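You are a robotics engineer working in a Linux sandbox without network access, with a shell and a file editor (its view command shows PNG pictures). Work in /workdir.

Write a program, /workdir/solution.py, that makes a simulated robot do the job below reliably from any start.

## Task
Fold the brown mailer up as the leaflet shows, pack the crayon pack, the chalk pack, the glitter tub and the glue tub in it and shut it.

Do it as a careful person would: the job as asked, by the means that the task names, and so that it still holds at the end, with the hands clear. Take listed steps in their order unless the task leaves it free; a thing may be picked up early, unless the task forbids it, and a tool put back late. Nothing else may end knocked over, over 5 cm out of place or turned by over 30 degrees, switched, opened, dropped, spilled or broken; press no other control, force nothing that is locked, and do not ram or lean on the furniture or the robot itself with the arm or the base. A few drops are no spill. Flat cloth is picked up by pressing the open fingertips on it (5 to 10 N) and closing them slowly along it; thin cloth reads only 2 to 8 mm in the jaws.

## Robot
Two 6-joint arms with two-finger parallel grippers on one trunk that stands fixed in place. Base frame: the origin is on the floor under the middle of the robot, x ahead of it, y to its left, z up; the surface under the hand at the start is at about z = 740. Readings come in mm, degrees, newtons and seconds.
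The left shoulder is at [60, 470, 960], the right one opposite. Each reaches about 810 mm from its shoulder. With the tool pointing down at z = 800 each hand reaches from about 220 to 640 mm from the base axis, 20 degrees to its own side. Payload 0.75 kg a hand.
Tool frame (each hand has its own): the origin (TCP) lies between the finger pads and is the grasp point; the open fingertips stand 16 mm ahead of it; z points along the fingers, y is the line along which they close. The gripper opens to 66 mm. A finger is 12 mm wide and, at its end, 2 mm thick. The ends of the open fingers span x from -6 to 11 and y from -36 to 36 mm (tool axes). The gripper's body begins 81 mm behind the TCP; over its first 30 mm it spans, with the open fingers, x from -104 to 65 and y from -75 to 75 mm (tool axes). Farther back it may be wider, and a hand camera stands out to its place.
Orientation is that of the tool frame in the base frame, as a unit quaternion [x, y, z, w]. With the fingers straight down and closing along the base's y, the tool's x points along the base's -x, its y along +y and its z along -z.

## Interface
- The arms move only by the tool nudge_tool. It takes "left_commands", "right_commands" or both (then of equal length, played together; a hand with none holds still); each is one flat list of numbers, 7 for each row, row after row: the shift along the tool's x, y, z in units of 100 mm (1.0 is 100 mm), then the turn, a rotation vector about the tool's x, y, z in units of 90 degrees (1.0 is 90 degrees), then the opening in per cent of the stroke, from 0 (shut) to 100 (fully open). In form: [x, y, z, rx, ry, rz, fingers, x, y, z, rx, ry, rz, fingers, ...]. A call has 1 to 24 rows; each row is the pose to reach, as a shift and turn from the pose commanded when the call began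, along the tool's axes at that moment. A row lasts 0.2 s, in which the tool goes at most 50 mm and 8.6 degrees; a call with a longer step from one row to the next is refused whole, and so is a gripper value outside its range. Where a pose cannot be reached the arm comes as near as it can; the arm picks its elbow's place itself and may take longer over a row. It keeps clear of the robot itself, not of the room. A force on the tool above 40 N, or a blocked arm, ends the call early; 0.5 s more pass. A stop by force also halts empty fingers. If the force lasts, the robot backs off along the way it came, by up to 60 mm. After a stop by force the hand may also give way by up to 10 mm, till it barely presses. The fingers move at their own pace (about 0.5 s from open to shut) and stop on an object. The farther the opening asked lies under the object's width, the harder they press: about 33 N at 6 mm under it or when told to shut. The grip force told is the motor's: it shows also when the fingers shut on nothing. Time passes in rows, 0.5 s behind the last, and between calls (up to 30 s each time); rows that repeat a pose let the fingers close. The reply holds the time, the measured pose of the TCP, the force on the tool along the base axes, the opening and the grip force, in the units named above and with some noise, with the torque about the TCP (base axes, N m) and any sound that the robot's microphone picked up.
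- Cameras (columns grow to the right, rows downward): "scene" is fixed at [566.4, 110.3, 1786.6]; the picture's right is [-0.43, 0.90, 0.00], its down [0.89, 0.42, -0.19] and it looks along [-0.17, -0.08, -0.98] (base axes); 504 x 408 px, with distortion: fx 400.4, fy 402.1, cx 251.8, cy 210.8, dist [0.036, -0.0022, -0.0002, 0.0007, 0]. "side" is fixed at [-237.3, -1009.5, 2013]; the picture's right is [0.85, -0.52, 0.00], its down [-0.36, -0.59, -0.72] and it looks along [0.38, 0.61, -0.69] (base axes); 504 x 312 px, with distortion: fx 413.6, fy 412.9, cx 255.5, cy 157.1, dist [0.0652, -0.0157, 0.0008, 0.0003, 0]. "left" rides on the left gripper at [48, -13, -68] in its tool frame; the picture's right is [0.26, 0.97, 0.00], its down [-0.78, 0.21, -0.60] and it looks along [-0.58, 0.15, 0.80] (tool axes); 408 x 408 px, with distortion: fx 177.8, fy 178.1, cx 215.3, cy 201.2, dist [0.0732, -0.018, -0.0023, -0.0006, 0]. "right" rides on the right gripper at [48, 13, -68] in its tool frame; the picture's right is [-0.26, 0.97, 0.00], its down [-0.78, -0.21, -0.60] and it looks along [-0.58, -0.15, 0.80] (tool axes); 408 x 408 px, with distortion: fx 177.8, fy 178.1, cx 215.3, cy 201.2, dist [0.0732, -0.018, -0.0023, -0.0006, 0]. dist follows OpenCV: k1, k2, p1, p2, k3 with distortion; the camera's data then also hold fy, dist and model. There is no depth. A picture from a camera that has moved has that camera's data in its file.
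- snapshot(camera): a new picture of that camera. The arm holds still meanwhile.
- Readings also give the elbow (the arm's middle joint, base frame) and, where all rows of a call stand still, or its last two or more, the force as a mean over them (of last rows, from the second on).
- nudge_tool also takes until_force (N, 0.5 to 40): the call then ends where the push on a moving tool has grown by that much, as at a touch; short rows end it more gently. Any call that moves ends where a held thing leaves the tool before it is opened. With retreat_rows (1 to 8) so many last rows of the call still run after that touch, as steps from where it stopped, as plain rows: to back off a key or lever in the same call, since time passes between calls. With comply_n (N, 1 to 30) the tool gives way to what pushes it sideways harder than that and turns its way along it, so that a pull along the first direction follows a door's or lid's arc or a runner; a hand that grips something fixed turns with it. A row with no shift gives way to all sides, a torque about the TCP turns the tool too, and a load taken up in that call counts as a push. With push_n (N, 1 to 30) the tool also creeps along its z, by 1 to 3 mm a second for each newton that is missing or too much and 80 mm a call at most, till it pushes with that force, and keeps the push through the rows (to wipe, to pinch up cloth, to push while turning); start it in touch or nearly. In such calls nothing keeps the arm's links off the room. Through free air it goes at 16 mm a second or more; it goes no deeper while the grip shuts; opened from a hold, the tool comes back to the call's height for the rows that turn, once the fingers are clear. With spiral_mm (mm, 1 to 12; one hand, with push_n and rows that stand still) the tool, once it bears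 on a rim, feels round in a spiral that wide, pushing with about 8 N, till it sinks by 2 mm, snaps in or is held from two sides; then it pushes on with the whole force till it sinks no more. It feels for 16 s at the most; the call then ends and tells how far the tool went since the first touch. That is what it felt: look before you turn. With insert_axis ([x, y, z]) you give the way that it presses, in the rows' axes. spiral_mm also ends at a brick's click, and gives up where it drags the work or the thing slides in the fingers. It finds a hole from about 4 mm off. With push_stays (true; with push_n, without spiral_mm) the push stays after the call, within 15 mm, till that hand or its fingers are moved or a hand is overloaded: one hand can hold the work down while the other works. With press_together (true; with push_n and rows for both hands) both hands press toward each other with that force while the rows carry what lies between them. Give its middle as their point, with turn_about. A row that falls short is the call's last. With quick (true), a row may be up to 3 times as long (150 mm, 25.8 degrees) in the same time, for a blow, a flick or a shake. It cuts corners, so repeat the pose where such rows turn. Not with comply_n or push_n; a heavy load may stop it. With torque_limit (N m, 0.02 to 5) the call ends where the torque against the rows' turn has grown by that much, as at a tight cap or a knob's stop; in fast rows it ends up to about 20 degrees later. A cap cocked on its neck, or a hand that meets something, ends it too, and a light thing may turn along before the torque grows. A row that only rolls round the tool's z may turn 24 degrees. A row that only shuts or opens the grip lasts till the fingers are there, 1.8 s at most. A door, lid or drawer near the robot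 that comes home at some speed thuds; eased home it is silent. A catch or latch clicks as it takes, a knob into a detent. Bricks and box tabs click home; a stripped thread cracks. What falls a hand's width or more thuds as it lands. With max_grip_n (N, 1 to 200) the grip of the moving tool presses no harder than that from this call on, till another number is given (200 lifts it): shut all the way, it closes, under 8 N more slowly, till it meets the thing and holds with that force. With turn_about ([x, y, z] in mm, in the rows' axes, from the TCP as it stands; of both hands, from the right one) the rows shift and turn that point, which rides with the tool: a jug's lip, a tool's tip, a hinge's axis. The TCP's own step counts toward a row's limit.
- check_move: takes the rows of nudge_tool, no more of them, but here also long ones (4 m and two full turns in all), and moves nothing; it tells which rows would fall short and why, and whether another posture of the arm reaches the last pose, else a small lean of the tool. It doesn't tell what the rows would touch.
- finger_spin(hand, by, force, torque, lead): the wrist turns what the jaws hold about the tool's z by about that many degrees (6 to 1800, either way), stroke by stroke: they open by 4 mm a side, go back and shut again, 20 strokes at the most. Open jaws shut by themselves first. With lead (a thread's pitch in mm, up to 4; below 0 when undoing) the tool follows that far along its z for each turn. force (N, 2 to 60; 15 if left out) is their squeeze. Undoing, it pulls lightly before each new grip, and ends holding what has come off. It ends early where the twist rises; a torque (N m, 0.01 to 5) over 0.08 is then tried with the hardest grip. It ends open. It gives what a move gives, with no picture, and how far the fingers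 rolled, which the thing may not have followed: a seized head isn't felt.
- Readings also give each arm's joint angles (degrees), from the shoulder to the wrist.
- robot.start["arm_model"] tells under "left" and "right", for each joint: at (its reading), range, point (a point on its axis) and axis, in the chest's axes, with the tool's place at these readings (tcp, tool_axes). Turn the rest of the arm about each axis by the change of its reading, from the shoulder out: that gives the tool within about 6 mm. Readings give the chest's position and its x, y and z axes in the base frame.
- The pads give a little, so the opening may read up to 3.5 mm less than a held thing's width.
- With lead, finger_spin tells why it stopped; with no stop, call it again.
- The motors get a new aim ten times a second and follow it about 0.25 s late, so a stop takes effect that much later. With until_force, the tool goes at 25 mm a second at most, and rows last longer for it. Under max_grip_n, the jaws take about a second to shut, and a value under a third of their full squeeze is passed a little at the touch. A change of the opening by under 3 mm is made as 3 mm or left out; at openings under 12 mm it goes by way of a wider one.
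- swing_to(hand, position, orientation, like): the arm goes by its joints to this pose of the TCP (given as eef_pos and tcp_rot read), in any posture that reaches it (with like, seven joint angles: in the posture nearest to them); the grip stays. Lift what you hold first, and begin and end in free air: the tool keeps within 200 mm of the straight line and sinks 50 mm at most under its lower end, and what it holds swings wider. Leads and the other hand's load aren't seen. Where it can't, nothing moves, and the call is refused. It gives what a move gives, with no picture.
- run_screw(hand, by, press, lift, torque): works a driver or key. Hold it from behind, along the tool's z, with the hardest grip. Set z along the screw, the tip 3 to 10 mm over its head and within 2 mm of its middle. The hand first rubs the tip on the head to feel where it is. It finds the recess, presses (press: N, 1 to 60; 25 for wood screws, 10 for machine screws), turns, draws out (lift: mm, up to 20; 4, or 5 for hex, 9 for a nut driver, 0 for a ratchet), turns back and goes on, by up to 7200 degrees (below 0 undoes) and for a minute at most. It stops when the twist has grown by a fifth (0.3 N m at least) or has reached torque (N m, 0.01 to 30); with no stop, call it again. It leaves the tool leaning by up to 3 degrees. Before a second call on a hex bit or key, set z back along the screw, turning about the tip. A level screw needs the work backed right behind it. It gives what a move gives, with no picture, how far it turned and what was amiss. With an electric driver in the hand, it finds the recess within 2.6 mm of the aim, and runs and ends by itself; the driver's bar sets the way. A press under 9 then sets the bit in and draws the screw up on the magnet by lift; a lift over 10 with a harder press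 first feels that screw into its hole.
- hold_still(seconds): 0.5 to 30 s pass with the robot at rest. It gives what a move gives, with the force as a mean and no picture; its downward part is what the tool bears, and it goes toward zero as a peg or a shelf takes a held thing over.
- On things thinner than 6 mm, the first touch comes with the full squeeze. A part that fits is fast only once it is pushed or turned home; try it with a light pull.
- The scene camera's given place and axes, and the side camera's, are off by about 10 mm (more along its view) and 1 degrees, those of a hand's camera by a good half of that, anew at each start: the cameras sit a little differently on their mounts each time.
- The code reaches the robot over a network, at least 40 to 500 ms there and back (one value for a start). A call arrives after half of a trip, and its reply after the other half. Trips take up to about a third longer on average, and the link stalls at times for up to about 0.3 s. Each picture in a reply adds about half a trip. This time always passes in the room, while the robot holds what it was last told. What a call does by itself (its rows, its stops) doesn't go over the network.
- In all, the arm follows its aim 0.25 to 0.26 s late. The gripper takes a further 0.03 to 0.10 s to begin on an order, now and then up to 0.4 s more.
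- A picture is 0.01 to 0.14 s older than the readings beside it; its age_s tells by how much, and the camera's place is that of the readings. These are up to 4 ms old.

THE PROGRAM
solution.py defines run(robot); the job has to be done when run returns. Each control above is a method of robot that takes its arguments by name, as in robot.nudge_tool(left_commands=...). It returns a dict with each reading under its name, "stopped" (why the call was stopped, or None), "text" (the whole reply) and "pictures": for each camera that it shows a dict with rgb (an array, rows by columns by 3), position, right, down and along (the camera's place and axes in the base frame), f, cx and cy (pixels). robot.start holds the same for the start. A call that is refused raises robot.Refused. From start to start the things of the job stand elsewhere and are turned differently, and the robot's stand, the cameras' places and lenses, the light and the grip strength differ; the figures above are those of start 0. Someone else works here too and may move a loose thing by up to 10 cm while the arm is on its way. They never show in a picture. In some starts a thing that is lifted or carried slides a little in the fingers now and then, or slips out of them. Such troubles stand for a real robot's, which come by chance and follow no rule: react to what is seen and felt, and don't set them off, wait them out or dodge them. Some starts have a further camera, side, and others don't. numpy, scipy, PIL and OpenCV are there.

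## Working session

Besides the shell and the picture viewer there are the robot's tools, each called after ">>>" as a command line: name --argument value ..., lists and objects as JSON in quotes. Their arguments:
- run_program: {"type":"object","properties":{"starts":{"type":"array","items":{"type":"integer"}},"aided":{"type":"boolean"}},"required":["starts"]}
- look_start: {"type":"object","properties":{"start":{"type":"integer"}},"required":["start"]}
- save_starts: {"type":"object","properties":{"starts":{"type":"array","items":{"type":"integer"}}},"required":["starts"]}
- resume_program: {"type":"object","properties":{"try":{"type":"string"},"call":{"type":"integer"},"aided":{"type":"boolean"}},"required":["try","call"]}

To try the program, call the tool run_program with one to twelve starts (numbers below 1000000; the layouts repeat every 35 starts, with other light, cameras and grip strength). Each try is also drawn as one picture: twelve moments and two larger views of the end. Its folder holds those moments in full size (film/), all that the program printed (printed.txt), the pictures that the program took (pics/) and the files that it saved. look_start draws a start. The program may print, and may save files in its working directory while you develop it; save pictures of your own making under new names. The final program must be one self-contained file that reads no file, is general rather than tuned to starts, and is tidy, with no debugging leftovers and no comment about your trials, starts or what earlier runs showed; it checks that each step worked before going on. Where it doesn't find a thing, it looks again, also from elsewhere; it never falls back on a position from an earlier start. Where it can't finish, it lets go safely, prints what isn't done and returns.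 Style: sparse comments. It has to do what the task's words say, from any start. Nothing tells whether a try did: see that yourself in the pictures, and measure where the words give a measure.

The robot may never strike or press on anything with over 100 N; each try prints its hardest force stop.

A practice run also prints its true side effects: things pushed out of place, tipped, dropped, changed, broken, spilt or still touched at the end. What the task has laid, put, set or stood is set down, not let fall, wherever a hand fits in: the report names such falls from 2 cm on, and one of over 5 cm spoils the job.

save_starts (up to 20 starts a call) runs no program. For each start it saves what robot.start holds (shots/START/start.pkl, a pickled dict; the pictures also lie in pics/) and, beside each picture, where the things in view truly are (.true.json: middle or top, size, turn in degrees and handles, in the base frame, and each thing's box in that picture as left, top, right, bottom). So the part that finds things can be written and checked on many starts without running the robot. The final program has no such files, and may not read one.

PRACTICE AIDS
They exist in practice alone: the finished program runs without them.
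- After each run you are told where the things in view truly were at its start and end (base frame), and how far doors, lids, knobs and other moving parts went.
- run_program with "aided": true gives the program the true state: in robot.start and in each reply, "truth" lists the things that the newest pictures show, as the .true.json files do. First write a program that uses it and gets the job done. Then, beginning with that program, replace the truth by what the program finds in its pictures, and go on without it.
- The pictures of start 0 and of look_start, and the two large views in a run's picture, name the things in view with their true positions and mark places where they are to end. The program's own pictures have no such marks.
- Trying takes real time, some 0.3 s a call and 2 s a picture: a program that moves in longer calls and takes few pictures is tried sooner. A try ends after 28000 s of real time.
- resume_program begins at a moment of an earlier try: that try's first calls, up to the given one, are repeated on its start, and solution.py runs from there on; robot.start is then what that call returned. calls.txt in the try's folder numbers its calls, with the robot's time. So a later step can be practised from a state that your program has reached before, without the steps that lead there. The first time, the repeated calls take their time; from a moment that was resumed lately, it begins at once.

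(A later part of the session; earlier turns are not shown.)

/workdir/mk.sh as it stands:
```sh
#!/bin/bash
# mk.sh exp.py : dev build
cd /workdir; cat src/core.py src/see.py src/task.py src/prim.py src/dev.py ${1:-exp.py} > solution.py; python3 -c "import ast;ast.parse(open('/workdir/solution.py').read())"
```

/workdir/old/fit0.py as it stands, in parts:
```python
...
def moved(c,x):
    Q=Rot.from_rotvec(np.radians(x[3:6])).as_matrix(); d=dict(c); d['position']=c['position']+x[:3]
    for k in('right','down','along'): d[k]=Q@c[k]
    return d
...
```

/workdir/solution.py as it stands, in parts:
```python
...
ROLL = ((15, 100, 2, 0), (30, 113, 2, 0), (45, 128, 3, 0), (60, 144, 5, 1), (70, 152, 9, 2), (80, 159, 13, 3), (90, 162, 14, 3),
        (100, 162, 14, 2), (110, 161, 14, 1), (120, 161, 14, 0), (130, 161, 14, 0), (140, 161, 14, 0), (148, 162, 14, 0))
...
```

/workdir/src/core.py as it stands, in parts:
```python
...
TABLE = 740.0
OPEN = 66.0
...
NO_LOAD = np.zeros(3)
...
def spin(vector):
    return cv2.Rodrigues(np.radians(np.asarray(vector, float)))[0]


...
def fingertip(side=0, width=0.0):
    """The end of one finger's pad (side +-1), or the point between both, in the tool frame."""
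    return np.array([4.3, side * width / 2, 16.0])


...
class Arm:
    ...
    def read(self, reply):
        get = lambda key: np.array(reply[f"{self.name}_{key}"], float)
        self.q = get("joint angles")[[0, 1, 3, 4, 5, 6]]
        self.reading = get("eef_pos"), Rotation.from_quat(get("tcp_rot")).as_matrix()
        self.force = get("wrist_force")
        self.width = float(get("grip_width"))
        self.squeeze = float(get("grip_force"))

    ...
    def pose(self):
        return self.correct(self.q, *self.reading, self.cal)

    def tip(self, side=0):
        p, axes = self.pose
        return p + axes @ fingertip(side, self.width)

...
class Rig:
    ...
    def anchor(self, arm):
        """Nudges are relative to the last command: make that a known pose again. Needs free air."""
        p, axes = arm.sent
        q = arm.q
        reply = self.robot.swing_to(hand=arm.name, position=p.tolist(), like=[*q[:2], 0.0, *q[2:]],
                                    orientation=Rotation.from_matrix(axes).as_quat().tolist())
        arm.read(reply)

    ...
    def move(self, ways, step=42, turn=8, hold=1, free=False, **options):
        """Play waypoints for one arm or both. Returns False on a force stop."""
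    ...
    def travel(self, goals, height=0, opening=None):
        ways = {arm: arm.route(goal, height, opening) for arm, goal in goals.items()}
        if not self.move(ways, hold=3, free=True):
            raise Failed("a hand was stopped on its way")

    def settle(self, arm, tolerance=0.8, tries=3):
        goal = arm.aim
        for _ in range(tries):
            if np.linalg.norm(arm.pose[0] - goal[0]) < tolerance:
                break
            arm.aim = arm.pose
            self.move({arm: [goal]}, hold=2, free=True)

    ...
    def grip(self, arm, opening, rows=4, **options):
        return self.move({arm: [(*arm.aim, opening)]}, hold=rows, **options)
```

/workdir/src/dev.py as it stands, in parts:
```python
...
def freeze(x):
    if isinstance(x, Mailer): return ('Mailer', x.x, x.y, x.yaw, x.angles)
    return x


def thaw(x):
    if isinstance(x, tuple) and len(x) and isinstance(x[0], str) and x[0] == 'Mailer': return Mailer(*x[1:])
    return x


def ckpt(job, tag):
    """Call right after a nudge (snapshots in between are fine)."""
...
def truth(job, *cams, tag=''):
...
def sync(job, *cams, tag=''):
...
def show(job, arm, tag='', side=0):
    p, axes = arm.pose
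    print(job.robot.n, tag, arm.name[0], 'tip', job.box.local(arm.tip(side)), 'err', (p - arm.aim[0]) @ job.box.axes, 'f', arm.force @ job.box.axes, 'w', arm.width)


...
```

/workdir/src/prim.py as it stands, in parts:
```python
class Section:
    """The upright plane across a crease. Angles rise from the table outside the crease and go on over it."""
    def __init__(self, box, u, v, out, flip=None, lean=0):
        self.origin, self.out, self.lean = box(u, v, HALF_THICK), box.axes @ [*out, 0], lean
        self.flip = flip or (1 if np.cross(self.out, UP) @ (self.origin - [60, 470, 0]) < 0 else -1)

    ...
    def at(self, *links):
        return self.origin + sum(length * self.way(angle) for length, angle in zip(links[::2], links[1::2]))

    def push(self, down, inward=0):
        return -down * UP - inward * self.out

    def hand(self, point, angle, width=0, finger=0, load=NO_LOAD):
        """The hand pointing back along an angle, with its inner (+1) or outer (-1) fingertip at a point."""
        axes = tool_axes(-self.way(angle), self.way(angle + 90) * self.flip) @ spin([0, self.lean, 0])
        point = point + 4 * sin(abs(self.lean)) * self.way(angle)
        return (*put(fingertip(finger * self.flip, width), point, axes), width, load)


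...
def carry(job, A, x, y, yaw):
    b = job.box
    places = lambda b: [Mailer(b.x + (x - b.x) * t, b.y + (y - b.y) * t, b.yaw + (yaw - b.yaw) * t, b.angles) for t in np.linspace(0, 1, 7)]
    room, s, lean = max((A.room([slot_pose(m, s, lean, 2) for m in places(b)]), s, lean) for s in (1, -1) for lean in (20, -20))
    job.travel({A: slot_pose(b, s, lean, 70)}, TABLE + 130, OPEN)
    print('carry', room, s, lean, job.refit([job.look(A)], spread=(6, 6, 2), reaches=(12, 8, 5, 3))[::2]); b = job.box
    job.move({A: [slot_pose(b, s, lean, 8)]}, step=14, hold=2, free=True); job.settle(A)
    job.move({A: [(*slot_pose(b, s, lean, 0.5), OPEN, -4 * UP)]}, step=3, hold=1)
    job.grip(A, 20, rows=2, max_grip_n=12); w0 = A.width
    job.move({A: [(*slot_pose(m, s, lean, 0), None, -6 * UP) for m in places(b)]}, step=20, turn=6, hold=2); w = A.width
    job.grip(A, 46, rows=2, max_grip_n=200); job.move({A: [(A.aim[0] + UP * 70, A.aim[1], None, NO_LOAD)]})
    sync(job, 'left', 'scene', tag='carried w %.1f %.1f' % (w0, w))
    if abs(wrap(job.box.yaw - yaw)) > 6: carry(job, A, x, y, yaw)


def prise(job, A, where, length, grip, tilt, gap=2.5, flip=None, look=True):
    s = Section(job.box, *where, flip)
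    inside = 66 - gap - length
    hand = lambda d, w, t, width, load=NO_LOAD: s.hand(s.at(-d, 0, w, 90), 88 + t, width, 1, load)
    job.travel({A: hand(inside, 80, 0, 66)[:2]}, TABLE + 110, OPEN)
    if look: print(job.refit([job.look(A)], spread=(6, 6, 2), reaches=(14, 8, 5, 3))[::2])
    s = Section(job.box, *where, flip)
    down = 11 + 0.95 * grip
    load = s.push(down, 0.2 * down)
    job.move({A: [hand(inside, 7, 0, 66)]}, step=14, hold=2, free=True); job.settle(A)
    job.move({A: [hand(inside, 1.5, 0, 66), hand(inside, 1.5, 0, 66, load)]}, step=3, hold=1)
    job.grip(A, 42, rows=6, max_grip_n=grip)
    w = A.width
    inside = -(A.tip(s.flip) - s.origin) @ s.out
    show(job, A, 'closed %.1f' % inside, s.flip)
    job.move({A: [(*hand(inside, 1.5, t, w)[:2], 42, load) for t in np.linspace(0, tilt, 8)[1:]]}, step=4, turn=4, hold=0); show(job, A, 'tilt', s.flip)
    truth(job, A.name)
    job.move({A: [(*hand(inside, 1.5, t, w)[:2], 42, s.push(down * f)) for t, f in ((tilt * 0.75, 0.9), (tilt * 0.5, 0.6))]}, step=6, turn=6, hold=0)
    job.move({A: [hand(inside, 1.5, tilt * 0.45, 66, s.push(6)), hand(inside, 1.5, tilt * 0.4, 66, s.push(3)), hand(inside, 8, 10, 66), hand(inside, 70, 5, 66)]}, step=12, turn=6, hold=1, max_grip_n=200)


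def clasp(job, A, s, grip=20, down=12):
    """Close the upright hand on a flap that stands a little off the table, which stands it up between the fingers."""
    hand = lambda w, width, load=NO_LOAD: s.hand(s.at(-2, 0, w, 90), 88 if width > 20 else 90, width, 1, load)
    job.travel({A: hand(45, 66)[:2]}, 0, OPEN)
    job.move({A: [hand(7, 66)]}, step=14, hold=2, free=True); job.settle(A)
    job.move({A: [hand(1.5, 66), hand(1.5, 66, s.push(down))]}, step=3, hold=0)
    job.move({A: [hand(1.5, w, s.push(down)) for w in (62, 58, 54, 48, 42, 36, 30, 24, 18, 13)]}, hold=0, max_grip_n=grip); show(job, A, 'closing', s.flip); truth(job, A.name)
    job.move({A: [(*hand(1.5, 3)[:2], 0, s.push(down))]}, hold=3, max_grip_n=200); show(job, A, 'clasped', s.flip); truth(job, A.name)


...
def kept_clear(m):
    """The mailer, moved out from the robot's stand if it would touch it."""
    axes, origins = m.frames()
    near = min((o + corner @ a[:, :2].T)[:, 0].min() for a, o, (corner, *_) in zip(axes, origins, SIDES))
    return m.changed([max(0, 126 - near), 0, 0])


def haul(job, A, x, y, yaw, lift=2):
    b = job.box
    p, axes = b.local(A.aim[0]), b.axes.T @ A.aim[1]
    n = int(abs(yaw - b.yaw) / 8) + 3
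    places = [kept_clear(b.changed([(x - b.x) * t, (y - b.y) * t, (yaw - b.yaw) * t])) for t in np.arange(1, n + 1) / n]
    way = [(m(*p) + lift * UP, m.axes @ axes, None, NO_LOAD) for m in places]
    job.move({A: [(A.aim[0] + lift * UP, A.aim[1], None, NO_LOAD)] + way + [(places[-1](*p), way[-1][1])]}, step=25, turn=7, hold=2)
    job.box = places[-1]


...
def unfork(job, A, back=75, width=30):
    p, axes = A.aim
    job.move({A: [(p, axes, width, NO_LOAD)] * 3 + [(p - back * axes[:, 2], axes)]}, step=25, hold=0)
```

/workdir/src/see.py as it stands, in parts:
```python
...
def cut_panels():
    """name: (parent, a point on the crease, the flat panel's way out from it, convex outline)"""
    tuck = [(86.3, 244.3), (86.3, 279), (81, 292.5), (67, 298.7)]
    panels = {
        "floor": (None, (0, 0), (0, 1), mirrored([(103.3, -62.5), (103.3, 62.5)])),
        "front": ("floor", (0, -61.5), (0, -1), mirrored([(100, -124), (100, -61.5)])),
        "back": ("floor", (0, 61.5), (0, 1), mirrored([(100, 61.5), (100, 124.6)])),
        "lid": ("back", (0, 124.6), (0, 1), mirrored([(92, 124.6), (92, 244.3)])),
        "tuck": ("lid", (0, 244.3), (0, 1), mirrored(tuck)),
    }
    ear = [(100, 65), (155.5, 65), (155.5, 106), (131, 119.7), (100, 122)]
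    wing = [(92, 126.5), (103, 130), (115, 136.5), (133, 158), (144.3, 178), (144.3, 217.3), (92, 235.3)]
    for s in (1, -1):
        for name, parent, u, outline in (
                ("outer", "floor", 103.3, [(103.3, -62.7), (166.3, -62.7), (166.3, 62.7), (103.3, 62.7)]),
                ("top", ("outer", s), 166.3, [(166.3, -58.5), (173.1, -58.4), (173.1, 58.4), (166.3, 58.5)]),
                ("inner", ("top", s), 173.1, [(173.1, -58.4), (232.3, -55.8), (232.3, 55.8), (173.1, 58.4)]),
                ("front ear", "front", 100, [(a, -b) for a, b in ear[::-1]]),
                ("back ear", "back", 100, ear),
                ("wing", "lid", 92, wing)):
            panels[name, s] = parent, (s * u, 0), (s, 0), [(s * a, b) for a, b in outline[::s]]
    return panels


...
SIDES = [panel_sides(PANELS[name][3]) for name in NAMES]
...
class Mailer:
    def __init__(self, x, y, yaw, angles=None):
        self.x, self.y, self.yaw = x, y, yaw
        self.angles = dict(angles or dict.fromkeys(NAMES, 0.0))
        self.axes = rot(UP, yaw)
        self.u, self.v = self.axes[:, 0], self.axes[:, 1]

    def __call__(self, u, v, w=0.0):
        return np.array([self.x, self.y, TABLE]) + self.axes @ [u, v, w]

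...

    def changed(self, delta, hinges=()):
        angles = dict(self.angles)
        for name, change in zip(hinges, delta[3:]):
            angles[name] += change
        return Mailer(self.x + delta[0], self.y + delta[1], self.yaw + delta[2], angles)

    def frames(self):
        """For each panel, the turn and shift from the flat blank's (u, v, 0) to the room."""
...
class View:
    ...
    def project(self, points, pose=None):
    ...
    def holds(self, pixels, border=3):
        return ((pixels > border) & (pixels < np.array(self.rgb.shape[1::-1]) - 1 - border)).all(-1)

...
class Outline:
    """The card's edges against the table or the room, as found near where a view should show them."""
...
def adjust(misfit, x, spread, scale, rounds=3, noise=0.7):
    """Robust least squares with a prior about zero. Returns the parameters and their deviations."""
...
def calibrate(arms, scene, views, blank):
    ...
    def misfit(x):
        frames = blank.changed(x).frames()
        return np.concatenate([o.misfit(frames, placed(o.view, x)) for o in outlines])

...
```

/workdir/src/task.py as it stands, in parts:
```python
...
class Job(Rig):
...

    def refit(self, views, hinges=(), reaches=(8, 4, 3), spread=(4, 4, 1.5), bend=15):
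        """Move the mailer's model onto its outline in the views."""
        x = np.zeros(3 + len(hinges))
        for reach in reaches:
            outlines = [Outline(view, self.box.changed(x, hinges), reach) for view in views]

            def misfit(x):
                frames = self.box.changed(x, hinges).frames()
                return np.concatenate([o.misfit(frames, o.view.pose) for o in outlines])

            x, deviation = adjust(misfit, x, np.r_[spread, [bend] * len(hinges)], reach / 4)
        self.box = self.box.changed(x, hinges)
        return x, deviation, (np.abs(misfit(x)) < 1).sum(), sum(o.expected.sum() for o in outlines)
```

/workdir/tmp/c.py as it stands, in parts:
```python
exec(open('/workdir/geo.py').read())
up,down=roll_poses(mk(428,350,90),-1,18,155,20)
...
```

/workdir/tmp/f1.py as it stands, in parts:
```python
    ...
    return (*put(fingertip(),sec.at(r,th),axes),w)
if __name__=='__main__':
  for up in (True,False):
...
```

>>> resume_program --try "031_start27" --call 97 --aided true

```text
start 27: the program ran to its end; ended at 239 s after 32 calls; force stops 0; side effects: kit box front is still touched; picture: runs/035_start27/film.png
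truly, at the start (base frame, mm): brown mailer middle [369.0, 146.0, 741.0], turned -89.0 degrees; crayon pack middle [561.0, -310.0, 753.0], turned -171.0 degrees; brown mailer inside top [373.0, 146.0, 743.0], turned -89.0 degrees; chalk pack middle [481.0, -317.0, 753.0], turned -176.0 degrees; glitter tub middle [551.0, -210.0, 756.0], turned -174.0 degrees; glue tub middle [472.0, -218.0, 756.0], turned -174.0 degrees; brown mailer right outer wall middle [371.0, 11.0, 741.0], turned to 0.0 degrees (shut 90.0, open 0.0); brown mailer right wall top middle [372.0, -23.0, 741.0], turned to 0.0 degrees (shut 90.0, open 0.0); brown mailer right front ear middle [280.0, 17.0, 741.0], turned to -0.0 degrees (shut 90.0, open 0.0); brown mailer right inner wall middle [373.0, -58.0, 741.0], turned to 0.0 degrees (shut 90.0, open 0.0); brown mailer right back ear middle [463.0, 21.0, 741.0], turned to 0.0 degrees (shut 90.0, open 0.0); brown mailer front wall middle [276.0, 145.0, 741.0], turned to 0.0 degrees (shut 90.0, open 0.0); brown mailer back wall middle [462.0, 148.0, 741.0], turned to -0.0 degrees (shut 90.0, open 0.0); brown mailer right lid wing middle [556.0, 34.0, 741.0], turned to 0.0 degrees (shut 90.0, open 0.0); brown mailer lid middle [553.0, 150.0, 741.0], turned to -0.0 degrees (shut 90.0, open 0.0); brown mailer left outer wall middle [366.0, 281.0, 741.0], turned to 0.0 degrees (shut 90.0, open 0.0)
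truly, at the end (base frame, mm): brown mailer middle [445.0, 347.0, 742.0], turned 89.0 degrees; crayon pack middle [561.0, -310.0, 753.0], turned -171.0 degrees; brown mailer inside top [441.0, 347.0, 743.0], turned 89.0 degrees; chalk pack middle [481.0, -317.0, 753.0], turned -176.0 degrees; glitter tub middle [551.0, -210.0, 756.0], turned -174.0 degrees; glue tub middle [472.0, -218.0, 756.0], turned -174.0 degrees; brown mailer front wall middle [507.0, 346.0, 773.0], turned to 90.0 degrees (shut 90.0, open 0.0); brown mailer left front ear middle [505.0, 218.0, 772.0], turned to -1.3 degrees (shut 90.0, open 0.0); brown mailer right front ear middle [510.0, 473.0, 772.0], turned to -1.3 degrees (shut 90.0, open 0.0); brown mailer left outer wall middle [443.0, 212.0, 742.0], turned to 0.3 degrees (shut 90.0, open 0.0); brown mailer back wall middle [352.0, 349.0, 742.0], turned to -0.0 degrees (shut 90.0, open 0.0); brown mailer right outer wall middle [448.0, 482.0, 742.0], turned to 0.3 degrees (shut 90.0, open 0.0); brown mailer left wall top middle [442.0, 177.0, 742.0], turned to -0.0 degrees (shut 90.0, open 0.0); brown mailer right wall top middle [449.0, 517.0, 742.0], turned to 0.0 degrees (shut 90.0, open 0.0); brown mailer left back ear middle [351.0, 222.0, 742.0], turned to 0.4 degrees (shut 90.0, open 0.0); brown mailer left inner wall middle [441.0, 143.0, 742.0], turned to -0.0 degrees (shut 90.0, open 0.0)
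truly, parts that move: brown mailer right outer wall turns from 90 (shut) to 0 (open) degrees: 0 at the start, 0 to 0.7 on the way, 0.3 at the end; brown mailer right wall top turns from 90 (shut) to 0 (open) degrees: 0 at the start, 0 to 0 on the way, 0 at the end; brown mailer right front ear turns from 90 (shut) to 0 (open) degrees: -0 at the start, -1.8 to -0 on the way, -1.3 at the end; brown mailer right inner wall turns from 90 (shut) to 0 (open) degrees: 0 at the start, 0 to 0 on the way, 0 at the end; brown mailer right back ear turns from 90 (shut) to 0 (open) degrees: 0 at the start, 0 to 0.7 on the way, 0.7 at the end; brown mailer front wall turns from 90 (shut) to 0 (open) degrees: 0 at the start, 0 to 136.1 on the way, 90 at the end; brown mailer back wall turns from 90 (shut) to 0 (open) degrees: -0 at the start, -0 to 14.8 on the way, -0 at the end; brown mailer right lid wing turns from 90 (shut) to 0 (open) degrees: 0 at the start, 0 to 0 on the way, 0 at the end
resumed front up gap 0.2
100  rfe=-1 rbe=1 fw=72 lfe=-1 | [365.0, 305.0, 742.0] -16.0 0
103 forked l tip [ -0.4 -63.9  13.9] err [-0.4  1.9 -0.9] f [-1.8  2.3  4.6] w 1.8
104 hauled l tip [ -0.3 -65.8  13.3] err [-0.4  0.  -1.4] f [-1.1 -3.5  3. ] w 1.8
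425.0 350.0 90.0
107  rfe=-1 rbe=1 fw=72 lfe=-1 | [425.0, 348.0, 742.0] 88.0 0
111 forked l tip [  0.4 -63.2   5.1] err [ 0.4 -0.4 -0.4] f [-0.7 -4.4  5.9] w 1.8
112  rfe=-1 fw=75 lfe=-1 | [426.0, 348.0, 742.0] 88.0 0
CKPT clasped call 113 t 220
12.481095199667834
114  l tip [   0.2 -142.4   59.6] err [ 0.2  4.  -7.2] f [ -6.  -13.9  -6.2] w 1.8
115  rfe=-1 fw=100 bw=3 lfe=-1 | [511.0, 344.0, 783.0] 88.0 12
116  l tip [   0.8 -145.2  100.1] err [  0.8   6.1 -10.1] f [-3.2 -7.6 -6.1] w 1.8
117  rfe=-1 rbe=1 fw=120 bw=6 lfe=-1 | [519.0, 345.0, 816.0] 88.0 22
118  l tip [   1.9 -100.9  102.7] err [  1.8   9.7 -20.7] f [-1.5 -2.1  4.7] w 1.8
119  rfe=-1 rbe=1 fw=127 bw=9 lfe=-1 | [477.0, 349.0, 814.0] 88.0 27
120  l tip [  4.3 -38.6 102.5] err [  4.2   8.6 -15.4] f [-4.4 -6.6 -8.6] w 2.0
121  rfe=-1 rbe=1 fw=127 bw=9 lfe=-1 | [416.0, 353.0, 811.0] 88.0 29
122  l tip [ 3.3 18.9 58.6] err [ 3.2  3.8 -8.9] f [-2.1 -4.1  6.7] w 2.0
123  rfe=-2 rbe=1 fw=135 bw=15 lfe=-2 | [356.0, 354.0, 774.0] 88.0 22
125  rfe=-1 fw=97 bw=4 lfe=-1 | [483.0, 346.0, 835.0] 88.0 24
128  rfe=-1 fw=90 lfe=-1 | [446.0, 347.0, 742.0] 89.0 0
CKPT rolled call 129 t 239
```

```bash
cd /workdir
cat > exp.py <<'EOF'
def experiment(job, tag):
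    L, R = job.arms
    job.anchor(L)
    p, axes = L.aim
    s = Section(job.box, 0, -61.5, (0, -1), -1, 18)
    for h, a in ((20, 90), (50, 90), (100, 90), (170, 90), (240, 90), (240, 110), (240, 130), (240, 110), (240, 90), (100, 90), (3, 90)):
        job.move({L: [s.hand(s.at(h, 90), a, 0)]}, step=20, hold=3); print(h, a, end=' '); truth(job, 'scene')
    unfork(job, L); truth(job, 'scene')
EOF
./mk.sh
```

```text
(no output)
```

>>> resume_program --try "035_start27" --call 129 --aided true

```text
start 27: the program ran to its end; ended at 267 s after 25 calls; force stops 0; side effects: none; picture: runs/036_start27/film.png
truly, at the start (base frame, mm): brown mailer middle [369.0, 146.0, 741.0], turned -89.0 degrees; crayon pack middle [561.0, -310.0, 753.0], turned -171.0 degrees; brown mailer inside top [373.0, 146.0, 743.0], turned -89.0 degrees; chalk pack middle [481.0, -317.0, 753.0], turned -176.0 degrees; glitter tub middle [551.0, -210.0, 756.0], turned -174.0 degrees; glue tub middle [472.0, -218.0, 756.0], turned -174.0 degrees; brown mailer right outer wall middle [371.0, 11.0, 741.0], turned to 0.0 degrees (shut 90.0, open 0.0); brown mailer right wall top middle [372.0, -23.0, 741.0], turned to 0.0 degrees (shut 90.0, open 0.0); brown mailer right front ear middle [280.0, 17.0, 741.0], turned to -0.0 degrees (shut 90.0, open 0.0); brown mailer right inner wall middle [373.0, -58.0, 741.0], turned to 0.0 degrees (shut 90.0, open 0.0); brown mailer right back ear middle [463.0, 21.0, 741.0], turned to 0.0 degrees (shut 90.0, open 0.0); brown mailer front wall middle [276.0, 145.0, 741.0], turned to 0.0 degrees (shut 90.0, open 0.0); brown mailer back wall middle [462.0, 148.0, 741.0], turned to -0.0 degrees (shut 90.0, open 0.0); brown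 mailer right lid wing middle [556.0, 34.0, 741.0], turned to 0.0 degrees (shut 90.0, open 0.0); brown mailer lid middle [553.0, 150.0, 741.0], turned to -0.0 degrees (shut 90.0, open 0.0); brown mailer left outer wall middle [366.0, 281.0, 741.0], turned to 0.0 degrees (shut 90.0, open 0.0)
truly, at the end (base frame, mm): brown mailer middle [442.0, 345.0, 742.0], turned 88.0 degrees; crayon pack middle [561.0, -310.0, 753.0], turned -171.0 degrees; brown mailer inside top [438.0, 345.0, 743.0], turned 88.0 degrees; chalk pack middle [481.0, -317.0, 753.0], turned -176.0 degrees; glitter tub middle [551.0, -210.0, 756.0], turned -174.0 degrees; glue tub middle [472.0, -218.0, 756.0], turned -174.0 degrees; brown mailer front wall middle [511.0, 343.0, 772.0], turned to 75.8 degrees (shut 90.0, open 0.0); brown mailer left front ear middle [508.0, 216.0, 771.0], turned to -1.3 degrees (shut 90.0, open 0.0); brown mailer left outer wall middle [439.0, 210.0, 742.0], turned to 0.2 degrees (shut 90.0, open 0.0); brown mailer right front ear middle [515.0, 470.0, 771.0], turned to -1.3 degrees (shut 90.0, open 0.0); brown mailer left wall top middle [438.0, 175.0, 742.0], turned to -0.0 degrees (shut 90.0, open 0.0); brown mailer back wall middle [349.0, 347.0, 742.0], turned to -0.0 degrees (shut 90.0, open 0.0); brown mailer right outer wall middle [446.0, 480.0, 742.0], turned to 0.2 degrees (shut 90.0, open 0.0); brown mailer left back ear middle [347.0, 220.0, 742.0], turned to 0.4 degrees (shut 90.0, open 0.0); brown mailer left inner wall middle [437.0, 141.0, 742.0], turned to -0.0 degrees (shut 90.0, open 0.0); brown mailer right wall top middle [447.0, 515.0, 742.0], turned to 0.0 degrees (shut 90.0, open 0.0)
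truly, parts that move: brown mailer right outer wall turns from 90 (shut) to 0 (open) degrees: 0 at the start, 0 to 0.4 on the way, 0.2 at the end; brown mailer right wall top turns from 90 (shut) to 0 (open) degrees: 0 at the start, 0 to 0 on the way, 0 at the end; brown mailer right front ear turns from 90 (shut) to 0 (open) degrees: -0 at the start, -1.8 to -0 on the way, -1.3 at the end; brown mailer right inner wall turns from 90 (shut) to 0 (open) degrees: 0 at the start, 0 to 0 on the way, 0 at the end; brown mailer right back ear turns from 90 (shut) to 0 (open) degrees: 0 at the start, 0 to 0.7 on the way, 0.7 at the end; brown mailer front wall turns from 90 (shut) to 0 (open) degrees: 0 at the start, 0 to 135.2 on the way, 75.8 at the end; brown mailer back wall turns from 90 (shut) to 0 (open) degrees: -0 at the start, -0 to 14.8 on the way, -0 at the end; brown mailer right lid wing turns from 90 (shut) to 0 (open) degrees: 0 at the start, 0 to 0 on the way, 0 at the end
resumed rolled gap 0.5
20 90 132  rfe=-1 fw=86 lfe=-1 | [444.0, 346.0, 753.0] 89.0 3
50 90 134  rfe=-1 fw=80 lfe=-1 | [444.0, 347.0, 776.0] 89.0 9
100 90 136  rfe=-1 fw=71 lfe=-1 | [447.0, 347.0, 814.0] 89.0 19
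170 90 138  rfe=-1 fw=59 lfe=-1 | [454.0, 347.0, 874.0] 89.0 31
240 90 140  rfe=-1 fw=50 lfe=-1 | [460.0, 346.0, 935.0] 89.0 41
240 110 142  rfe=-1 fw=69 lfe=-1 | [461.0, 345.0, 937.0] 89.0 41
240 130 144  rfe=-1 fw=87 bw=2 lfe=-1 | [463.0, 345.0, 937.0] 89.0 43
240 110 146  rfe=-1 fw=68 bw=2 lfe=-1 | [462.0, 346.0, 935.0] 89.0 42
240 90 148  rfe=-1 fw=49 lfe=-1 | [460.0, 345.0, 936.0] 89.0 41
100 90 150  rfe=-1 fw=70 lfe=-1 | [449.0, 347.0, 818.0] 89.0 20
3 90 152  rfe=-1 fw=90 lfe=-1 | [445.0, 347.0, 742.0] 89.0 0
154  rfe=-1 fw=76 lfe=-1 | [442.0, 345.0, 742.0] 88.0 0
```

```bash
cd /workdir
ls old; grep -n "108" old/*032* runs/032_start27/solution.py | head; cat runs/032_start27/printed.txt | cut -c1-200; sed -n 1,200p runs/031_start27/printed.txt | cut -c1-200
```

```text
arm.py
ba.py
exp018.py
exp_028.py
exp_030.py
exp_031.py
exp_034.py
exp_wings.py
fing.py
fit0.py
lag.py
t1.py
runs/032_start27/solution.py:960:    prise(job, L, (108, 61.5, (0, 1)), 60, 16, 56, gap=3.2)
resumed carried gap 0.4
65   | [364.0, 299.0, 742.0] -17.0 0
(array([0.5, 0.2, 0.1]), np.int64(61))
73 closed 3.2 l tip [107.7  58.3   1.2] err [-0.5 -2.  -2. ] f [ 4.7  5.8 31.1] w 62.6
74   | [364.0, 298.0, 742.0] -17.0 0
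75 tilt l tip [107.3  53.4   2. ] err [-1.1 -5.3 -2.1] f [-10.   10.3  31.4] w 59.9
76  rbe=2 bw=27 | [362.0, 290.0, 742.0] -16.0 0
77 tilt l tip [107.2  55.6   2.8] err [-0.4 -3.7 -3. ] f [-8.3 11.2 32.2] w 56.2
78  row=2 rfe=1 bw=52 | [361.0, 289.0, 744.0] -16.0 1
81 set rfe=1 rbe=1 bw=15 l=-1 | [362.0, 291.0, 757.0] -16.0 14
CKPT back prised call 82 t 164
resumed carried gap 0.4
65   | [364.0, 299.0, 742.0] -17.0 0
(array([-0.3,  0.2, -0.1]), np.int64(70))
72 closed 8.8 l tip [  0.6 -52.7   1.8] err [-0.   0.9 -1.3] f [ 2.6 -1.5 26.8] w 62.5
73 tilt l tip [  0.1 -56.3   3. ] err [-0.5 -1.2 -2.2] f [ 1.9 -2.6 23. ] w 55.4
74  fw=43 | [364.0, 300.0, 741.0] -17.0 0
77 set fw=17 | [366.0, 305.0, 742.0] -17.0 0
CKPT front prised call 78 t 161
82 under l tip [  45.1 -109.1    1. ] err [ 0.2 -2.2 -1.1] f [ 10.8 -11.5  -6.6] w 29.9
83 gripped l tip [ 46.1 -92.2  27.9] err [ 1.  -0.   0.4] f [ 12.4 -11.2  -5.8] w 2.2
84 r 40 fw=39 bw=1 | [366.0, 305.0, 742.0] -17.0 1
86  fw=78 | [366.0, 306.0, 742.0] -17.0 0
87 regrip l tip [ 45.4 -79.   17. ] err [0.4 0.8 0. ] f [-2.   0.4  5. ] w 2.0
88  fw=42 | [366.0, 305.0, 742.0] -17.0 0
89  l tip [ 45.  -59.7  25.6] err [0.  1.6 0.1] f [ 9.7 -2.9 -1.5] w 2.0
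90  row=1 rbe=1 fw=91 | [366.0, 306.0, 742.0] -17.0 1
91  l tip [ 44.8 -41.6  17.9] err [-0.2  2.8 -0.4] f [-7.7 -0.1 11.5] w 2.0
92  rfe=-2 rbe=1 fw=136 lfe=-2 | [367.0, 308.0, 741.0] -18.0 0
96 set rfe=-1 rbe=1 fw=72 lfe=-1 | [365.0, 305.0, 742.0] -16.0 0
CKPT front up call 97 t 192
(array([-2.6,  2.2, -0.4]), np.int64(21))
105 closed 9.6 l tip [ -1.2 234.7   0.7] err [-1.  -1.2 -2.4] f [ 0.2  1.  21.6] w 64.3
106 tilt l tip [ -1.8 235.9   2.3] err [-1.8 -4.2 -6.8] f [ 2.4  1.2 12.7] w 47.2
107  rbe=1 rlw=1 tf=2 | [366.0, 306.0, 742.0] -16.0 0
110 set rbe=1 rlw=1 tf=2 | [365.0, 304.0, 742.0] -16.0 0
CKPT tuck prised call 111 t 221grep: old/*032*: No such file or directory
```

```bash
cd /workdir; cat > ov.py <<'EOF'
# ov.py run n1,n2,... [scale]: overlay the logged model + found edge points on logged pictures -> tmp/a.png
import sys,glob
exec(open('/workdir/geo.py').read())
def load(run): return pickle.load(open(glob.glob('/workdir/runs/%03d*/log.pkl'%int(run))[0],'rb'))
def view_of(e):
    v=View(e['picture']); v.pose=e['pose']; return v
def draw(v,box,k=2,edges=True):
    im=cv2.resize(v.rgb,None,fx=k,fy=k,interpolation=cv2.INTER_CUBIC)
    if box is None: return im
    for axes,o,(c,*_) in zip(*box.frames(),SIDES):
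        P=np.vstack([np.linspace(a,b,12) for a,b in zip(c,np.roll(c,-1,0))])
        W=o+P@axes[:,:2].T
        px=v.project(W); ok=v.holds(px,0)&((W-v.pose[0])@v.pose[1][:,2]>5)
        for p in px[ok]: cv2.circle(im,tuple(np.round((p+.5)*k-.5).astype(int)),1,(0,80,255),-1)
    if edges:
        o=Outline(v,box,6)
        for p in o.pixels: cv2.circle(im,tuple(np.round((p+.5)*k-.5).astype(int)),2,(255,0,0),-1)
    return im
def sheet(ims,cols=3):
    h=max(i.shape[0] for i in ims); w=max(i.shape[1] for i in ims)
    S=np.zeros((h*((len(ims)+cols-1)//cols),w*min(cols,len(ims)),3),np.uint8)
    for j,i in enumerate(ims): S[j//cols*h:j//cols*h+i.shape[0],j%cols*w:j%cols*w+i.shape[1]]=i
    cv2.imwrite('/workdir/tmp/a.png',S[...,::-1])
if __name__=='__main__' and len(sys.argv)>1:
    log=load(sys.argv[1])
    if len(sys.argv)==2: print([(e['n'],e['cam'][0]) for e in log]); sys.exit()
    ns=list(map(int,sys.argv[2].split(','))); k=float(sys.argv[3]) if len(sys.argv)>3 else 1.3
    plain=len(sys.argv)>4
    ims=[]
    for e in log:
        if e['n'] in ns:
            im=draw(view_of(e),None if plain else thaw(e['box']),k); cv2.putText(im,str(e['n']),(5,18),0,.6,(255,255,0),2); ims.append(im)
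    sheet(ims)
EOF
python3 ov.py 31; python3 ov.py 31 67,95,100 1.3
```

```text
[(65, 's'), (67, 'l'), (74, 'l'), (76, 'l'), (77, 's'), (84, 'l'), (86, 'l'), (88, 'l'), (90, 'l'), (92, 'l'), (95, 'l'), (96, 's'), (99, 'l'), (107, 'l'), (109, 'l'), (110, 's')]
```

```bash
cd /workdir; python3 ov.py 31 67,95,99 1.3
```

```text
(no output)
```

View /workdir/tmp/a.png

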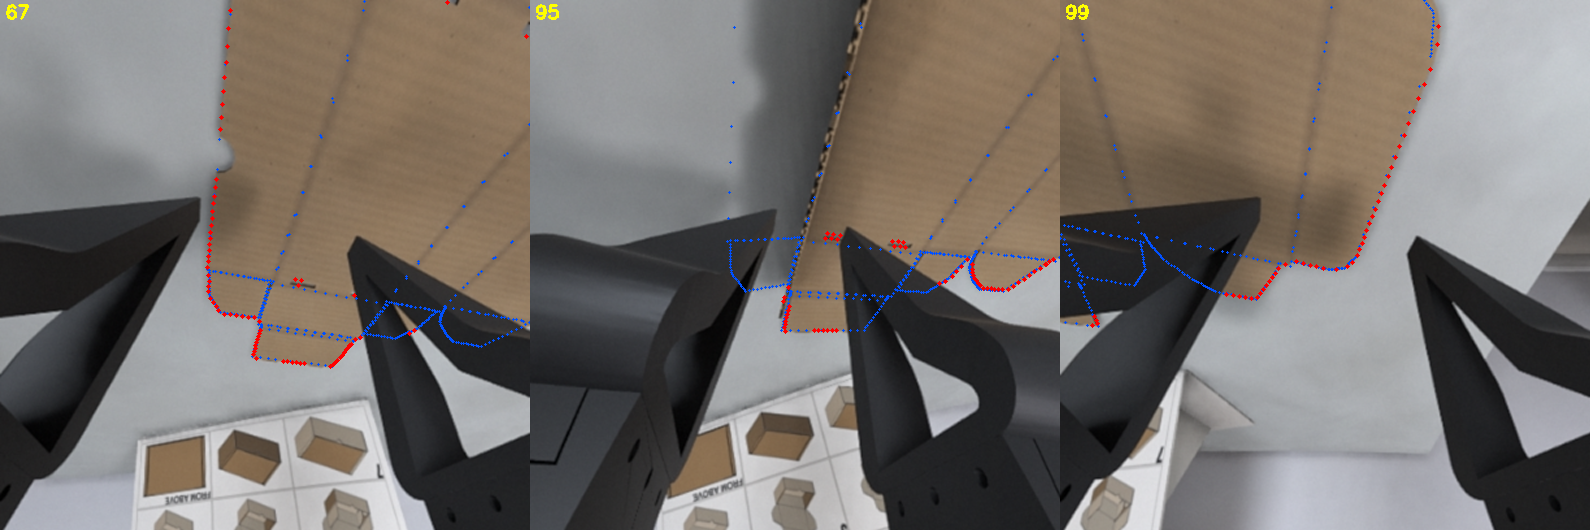

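```bash
cd /workdir; python3 - <<'EOF'
import re
s=open('src/see.py').read()
s=s.replace('"floor": (None, (0, 0), (0, 1),','"floor": (None, (0, 61.5), (0, -1),')
s=s.replace('''    def __init__(self, x, y, yaw, angles=None):
        self.x, self.y, self.yaw = x, y, yaw''','''    def __init__(self, x, y, yaw, angles=None, z=TABLE):
        self.x, self.y, self.yaw, self.z = x, y, yaw, z''')
s=s.replace("np.array([self.x, self.y, TABLE]) + self.axes","np.array([self.x, self.y, self.z]) + self.axes")
s=s.replace('''    def changed(self, delta, hinges=()):
        angles = dict(self.angles)
        for name, change in zip(hinges, delta[3:]):
            angles[name] += change
        return Mailer(self.x + delta[0], self.y + delta[1], self.yaw + delta[2], angles)
''','''    def moved(self, dx=0, dy=0, turn=0, dz=0):
        return Mailer(self.x + dx, self.y + dy, self.yaw + turn, self.angles, self.z + dz)

    def bent(self, angles):
        return Mailer(self.x, self.y, self.yaw, {**self.angles, **angles}, self.z)
''')
s=s.replace("blank.changed(x)","blank.moved(*x[:3])")
open('src/see.py','w').write(s)
s=open('src/task.py').read()
i=s.index('    def refit(')
s=s[:i]+'''    def refit(self, view, hinges=(), reaches=(12, 8, 5, 3), spread=(6, 6, 2), bend=15):
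        """Move the mailer's model onto its outline in a view. What the arm is off by there goes into the model."""
        eye, look = view.pose
        centre = view.arm.tip() if view.arm else eye
        start = self.box.moved(dz=TABLE - self.box.z)
        model = lambda x: start.moved(*x[:4]).bent({n: start.angles[n] + d for n, d in zip(hinges, x[7:])})
        pose = lambda x: (centre + spin(x[4:7]) @ (eye - centre), spin(x[4:7]) @ look)
        spread = np.r_[spread, 1.5, 0.5, 0.5, 0.3, [bend] * len(hinges)]
        x = np.zeros(len(spread))
        for reach in reaches:
            view.pose = pose(x)
            outline = Outline(view, model(x), reach)
            misfit = lambda x: outline.misfit(model(x).frames(), pose(x))
            x, deviation = adjust(misfit, x, spread, reach / 4)
        self.box = model(x)
        return x, deviation, int((np.abs(misfit(x)) < 1).sum()), int(outline.expected.sum())
'''
open('src/task.py','w').write(s)
s=open('src/dev.py').read()
s=s.replace("x.yaw, x.angles)","x.yaw, x.angles, x.z)")
open('src/dev.py','w').write(s)
s=open('src/prim.py').read()
s=s.replace("job.refit([job.look(A)], spread=(6, 6, 2), reaches=(12, 8, 5, 3))[::2]","job.refit(job.look(A))[::2]").replace("job.refit([job.look(A)], spread=(6, 6, 2), reaches=(14, 8, 5, 3))[::2]","job.refit(job.look(A))[::2]")
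s=s.replace("m.changed([max(0, 126 - near), 0, 0])","m.moved(max(0, 126 - near))").replace("b.changed([(x - b.x) * t, (y - b.y) * t, (yaw - b.yaw) * t])","b.moved((x - b.x) * t, (y - b.y) * t, (yaw - b.yaw) * t)")
i=s.index('def prise('); j=s.index('def clasp(')
s=s[:i]+'''def prise(job, A, where, length, grip, tilt, gap=2.5, flip=None, look=True):
    s = Section(job.box, *where, flip)
    inside = 66 - gap - length
    hand = lambda d, w, t, width, load=NO_LOAD: s.hand(s.at(-d, 0, w, 90), 88.5 + t, width, 1, load)
    job.travel({A: hand(inside, 70, 0, 66)[:2]}, TABLE + 110, OPEN)
    if look: print(job.refit(job.look(A))[::2])
    s = Section(job.box, *where, flip)
    down = 4 + 2.2 * grip
    load = s.push(down)
    job.move({A: [hand(inside, 7, 0, 66)]}, step=14, hold=2, free=True); job.settle(A)
    job.move({A: [hand(inside, 1.5, 0, 66), hand(inside, 1.5, 0, 66, load)]}, step=3, hold=1)
    target = 66 - gap - 10 - tilt / 8
    job.grip(A, target, rows=6, max_grip_n=grip)
    w = A.width
    inside = -(A.tip(s.flip) - s.origin) @ s.out
    show(job, A, 'closed %.1f' % inside, s.flip)
    job.move({A: [(*hand(inside, 1.5, t, w)[:2], target, load) for t in np.linspace(0, tilt, 8)[1:]]}, step=4, turn=4, hold=0); show(job, A, 'tilt', s.flip)
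    truth(job, A.name)
    job.move({A: [(*hand(inside, 1.5, t, w)[:2], target, s.push(down * f)) for t, f in ((tilt * 0.75, 0.8), (tilt * 0.5, 0.4))]}, step=6, turn=6, hold=0)
    job.move({A: [hand(inside, 1.5, tilt * 0.45, 66, s.push(6)), hand(inside, 1.5, tilt * 0.4, 66, s.push(3)), hand(inside, 8, 10, 66), hand(inside, 70, 5, 66)]}, step=12, turn=6, hold=1, max_grip_n=200)


'''+s[j:]
open('src/prim.py','w').write(s)
EOF
cat > exp.py <<'EOF'
def back_poses(box, flip=None):
    s = Section(box, 0, 61.5, (0, 1), flip)
    tuck = Section(box, 0, 244.3, (0, 1), s.flip)
    return s, tuck


def experiment(job, tag):
    L, R = job.arms
    job.anchor(L)
    sync(job, 'left', 'scene')
    if tag == 'front up':
        prise(job, L, (0, 244.3, (0, 1)), 54.4, 10, 44)
        sync(job, 'left', 'scene', tag='set'); ckpt(job, 'tuck prised')
        prise(job, L, (108, 61.5, (0, 1)), 60, 11, 52, gap=3.2)
        sync(job, 'left', 'scene', tag='set'); ckpt(job, 'back prised')
EOF
./mk.sh; cat > tmp/c.py <<'EOF'
import sys; sys.argv=['x']
exec(open('/workdir/ov.py').read())
for run,ns in ((31,(67,99)),(34,range(400))):
  for e in load(run):
    if e['n'] in ns and e['cam']=='left':
        class J: refit=Job.refit
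        j=J(); j.box=thaw(e['box']); v=view_of(e)
        class A: tip=lambda s: e['arms'][0][0][0]+e['arms'][0][0][1]@fingertip()
        v.arm=A()
        x,d,a,b=j.refit(v); print(e['n'],x,a,b)
EOF
python3 tmp/c.py
```

```text
67 [ 0.4  0.3 -0.1 -0.1  0.1 -0.1  0. ] 70 120
99 [-2.3  2.1 -0.3  0.1 -0.  -0.1  0. ] 49 78
67 [ 1.6 -0.3  0.1 -1.1 -0.3 -0.4 -0. ] 86 95
74 [ 6.  18.8 -0.6  2.1 -0.8  0.2  0. ] 9 84
77 [ 0.6  1.2  0.5 -1.2 -0.2 -0.5 -0. ] 87 94
84 [-17.9  -0.7   1.4  -0.6  -0.1  -0.7   0. ] 10 126
88 [-3.2 -1.7  0.  -0.8  0.3  0.4  0. ] 50 90
96 [ 6.  -4.2  1.5  4.   0.1 -0.  -0. ] 17 83
99 [-2.9 -3.6 -0.7 -0.7 -0.1  0.3  0. ] 53 89
108 [ 2.3 -4.7  1.2 -0.8 -0.1  0.4 -0. ] 53 88
111 [-2.7 -3.1 -0.4 -0.7 -0.2  0.4  0. ] 53 89
121 [ 0.6 -1.8  1.3 -0.8 -0.1  0.3 -0. ] 53 88
124 [-2.1 -3.7 -0.  -0.5 -0.3  0.3  0. ] 57 88
134 [ 2.6 -4.1  2.2 -0.6 -0.2  0.3 -0. ] 58 87
137 [-3.  -3.5 -0.6 -0.6 -0.2  0.4  0. ] 58 88
144 [ 4.6 -3.8  3.7 -0.6 -0.2  0.3 -0.1] 60 88
147 [-2.1 -4.  -0.6 -0.6 -0.4  0.2  0. ] 69 88
157 [ 5.1  2.7 -0.7 -0.3  0.   0.1  0. ] 4 80
160 [-1.7 -3.4 -0.5 -0.5 -0.1 -0.1  0. ] 78 89
167 [ 8.  -0.6  0.9 -0.1 -0.   0.1  0. ] 7 66
170 [-0.2  1.5 -0.  -1.3  0.2 -0.2  0. ] 96 148
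178 [-10.   -3.6  -1.4   2.8   3.   -0.2   0.1] 17 140
182 [-1.3  0.9 -0.1 -0.1  0.   0.1  0. ] 59 99
189 [ 3.9  5.5 -4.9  2.8  0.5  2.3  0.1] 20 71
192 [-7.9  1.2  0.7  2.   0.1  1.3 -0. ] 47 93
197 [-1.7 -3.8 -1.2  0.4  0.1  0.   0. ] 1 63
199 [0. 0. 0. 0. 0. 0. 0.] 0 74
200 [0. 0. 0. 0. 0. 0. 0.] 0 74
216 [ 2.2 -1.  -0.1  0.1  0.   0.  -0. ] 26 64
```

>>> resume_program --try "031_start27" --call 97 --aided true

```text
start 27: the program ran to its end; ended at 247 s after 30 calls; force stops 0; side effects: none; picture: runs/037_start27/film.png
truly, at the start (base frame, mm): brown mailer middle [369.0, 146.0, 741.0], turned -89.0 degrees; crayon pack middle [561.0, -310.0, 753.0], turned -171.0 degrees; brown mailer inside top [373.0, 146.0, 743.0], turned -89.0 degrees; chalk pack middle [481.0, -317.0, 753.0], turned -176.0 degrees; glitter tub middle [551.0, -210.0, 756.0], turned -174.0 degrees; glue tub middle [472.0, -218.0, 756.0], turned -174.0 degrees; brown mailer right outer wall middle [371.0, 11.0, 741.0], turned to 0.0 degrees (shut 90.0, open 0.0); brown mailer right wall top middle [372.0, -23.0, 741.0], turned to 0.0 degrees (shut 90.0, open 0.0); brown mailer right front ear middle [280.0, 17.0, 741.0], turned to -0.0 degrees (shut 90.0, open 0.0); brown mailer right inner wall middle [373.0, -58.0, 741.0], turned to 0.0 degrees (shut 90.0, open 0.0); brown mailer right back ear middle [463.0, 21.0, 741.0], turned to 0.0 degrees (shut 90.0, open 0.0); brown mailer front wall middle [276.0, 145.0, 741.0], turned to 0.0 degrees (shut 90.0, open 0.0); brown mailer back wall middle [462.0, 148.0, 741.0], turned to -0.0 degrees (shut 90.0, open 0.0); brown mailer right lid wing middle [556.0, 34.0, 741.0], turned to 0.0 degrees (shut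 90.0, open 0.0); brown mailer lid middle [553.0, 150.0, 741.0], turned to -0.0 degrees (shut 90.0, open 0.0); brown mailer left outer wall middle [366.0, 281.0, 741.0], turned to 0.0 degrees (shut 90.0, open 0.0)
truly, at the end (base frame, mm): brown mailer middle [365.0, 302.0, 742.0], turned -16.0 degrees; crayon pack middle [561.0, -310.0, 753.0], turned -171.0 degrees; brown mailer inside top [366.0, 306.0, 743.0], turned -16.0 degrees; chalk pack middle [481.0, -317.0, 753.0], turned -176.0 degrees; glitter tub middle [551.0, -210.0, 756.0], turned -174.0 degrees; glue tub middle [472.0, -218.0, 756.0], turned -174.0 degrees; brown mailer right back ear middle [512.0, 356.0, 742.0], turned to 0.8 degrees (shut 90.0, open 0.0); brown mailer right lid wing middle [526.0, 450.0, 742.0], turned to 0.6 degrees (shut 90.0, open 0.0); brown mailer right outer wall middle [495.0, 266.0, 742.0], turned to 0.0 degrees (shut 90.0, open 0.0); brown mailer right wall top middle [529.0, 257.0, 742.0], turned to 0.1 degrees (shut 90.0, open 0.0); brown mailer back wall middle [390.0, 392.0, 742.0], turned to 0.1 degrees (shut 90.0, open 0.0); brown mailer right inner wall middle [562.0, 247.0, 742.0], turned to 0.0 degrees (shut 90.0, open 0.0); brown mailer lid middle [415.0, 480.0, 742.0], turned to -0.2 degrees (shut 90.0, open 0.0); brown mailer right front ear middle [468.0, 199.0, 770.0], turned to -1.3 degrees (shut 90.0, open 0.0); brown mailer front wall middle [346.0, 233.0, 771.0], turned to 71.4 degrees (shut 90.0, open 0.0); brown mailer tuck flap middle [438.0, 564.0, 746.0], turned to 8.9 degrees (shut 90.0, open 0.0)
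truly, parts that move: brown mailer right outer wall turns from 90 (shut) to 0 (open) degrees: 0 at the start, 0 to 1 on the way, 0 at the end; brown mailer right wall top turns from 90 (shut) to 0 (open) degrees: 0 at the start, 0 to 0.1 on the way, 0.1 at the end; brown mailer right front ear turns from 90 (shut) to 0 (open) degrees: -0 at the start, -1.3 to -0 on the way, -1.3 at the end; brown mailer right inner wall turns from 90 (shut) to 0 (open) degrees: 0 at the start, 0 to 0.1 on the way, 0 at the end; brown mailer right back ear turns from 90 (shut) to 0 (open) degrees: 0 at the start, 0 to 0.8 on the way, 0.8 at the end; brown mailer front wall turns from 90 (shut) to 0 (open) degrees: 0 at the start, 0 to 71.7 on the way, 71.4 at the end; brown mailer back wall turns from 90 (shut) to 0 (open) degrees: -0 at the start, -0 to 0.3 on the way, 0.1 at the end; brown mailer right lid wing turns from 90 (shut) to 0 (open) degrees: 0 at the start, 0 to 0.6 on the way, 0.6 at the end
resumed front up gap 0.2
100  rfe=-1 rbe=1 fw=72 lfe=-1 | [365.0, 305.0, 742.0] -16.0 0
(array([-2.1,  2.1, -0.3,  0.1,  0. , -0.1,  0. ]), 50)
105 closed 8.9 l tip [ -2.3 235.4   0.6] err [-2.6 -0.9 -2.7] f [-0.   0.5 29.5] w 63.4
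106 tilt l tip [ -1.8 236.6   2.2] err [-1.9 -3.9 -6.3] f [-0.3  0.2 23.4] w 47.7
107  rbe=1 rlw=1 tf=9 | [365.0, 305.0, 742.0] -16.0 0
111 set rbe=1 rlw=1 tf=9 | [365.0, 304.0, 742.0] -16.0 0
CKPT tuck prised call 112 t 219
(array([ 0.6, -0. , -0. , -0.7, -0.3, -0.3, -0. ]), 64)
120 closed 2.5 l tip [108.   59.    1.6] err [-0.1 -1.2 -1.6] f [ 4.6 -0.4 31.8] w 62.8
121 tilt l tip [107.4  59.3   2.8] err [-0.6 -4.5 -7.2] f [-4.2  1.9 26.8] w 44.8
122  row=1 rfe=-1 rbe=1 fw=71 rlw=1 tf=9 | [365.0, 303.0, 742.0] -15.0 0
126 set rfe=-1 rbe=1 fw=71 rlw=1 tf=9 | [365.0, 302.0, 742.0] -16.0 0
CKPT back prised call 127 t 247
```

```bash
cd /workdir; python3 - <<'EOF'
s=open('src/prim.py').read()
s=s.replace("88.5 + t","88.1 + t").replace('''    down = 4 + 2.2 * grip
    load = s.push(down)''','''    down = min(29, 3 + 1.9 * grip)
    load = s.push(down, 0.23 * down)''')
s=s.replace("[hand(inside, 1.5, 0, 66), hand(inside, 1.5, 0, 66, load)]}, step=3, hold=1)","[hand(inside, 1.5, 0, 66), hand(inside, 1.5, 0, 66, s.push(down, 0.1 * down))]}, step=3, hold=1)")
s=s.replace("for t in np.linspace(0, tilt, 8)[1:]]}, step=4, turn=4, hold=0)","for t in np.linspace(0, tilt, 8)]}, step=20, turn=8, hold=0)")
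open('src/prim.py','w').write(s)
s=open('exp.py').read()
s=s.replace("54.4, 10, 44","54.4, 14, 46").replace("60, 11, 52","60, 15, 54")
open('exp.py','w').write(s)
EOF
./mk.sh
```

```text
(no output)
```

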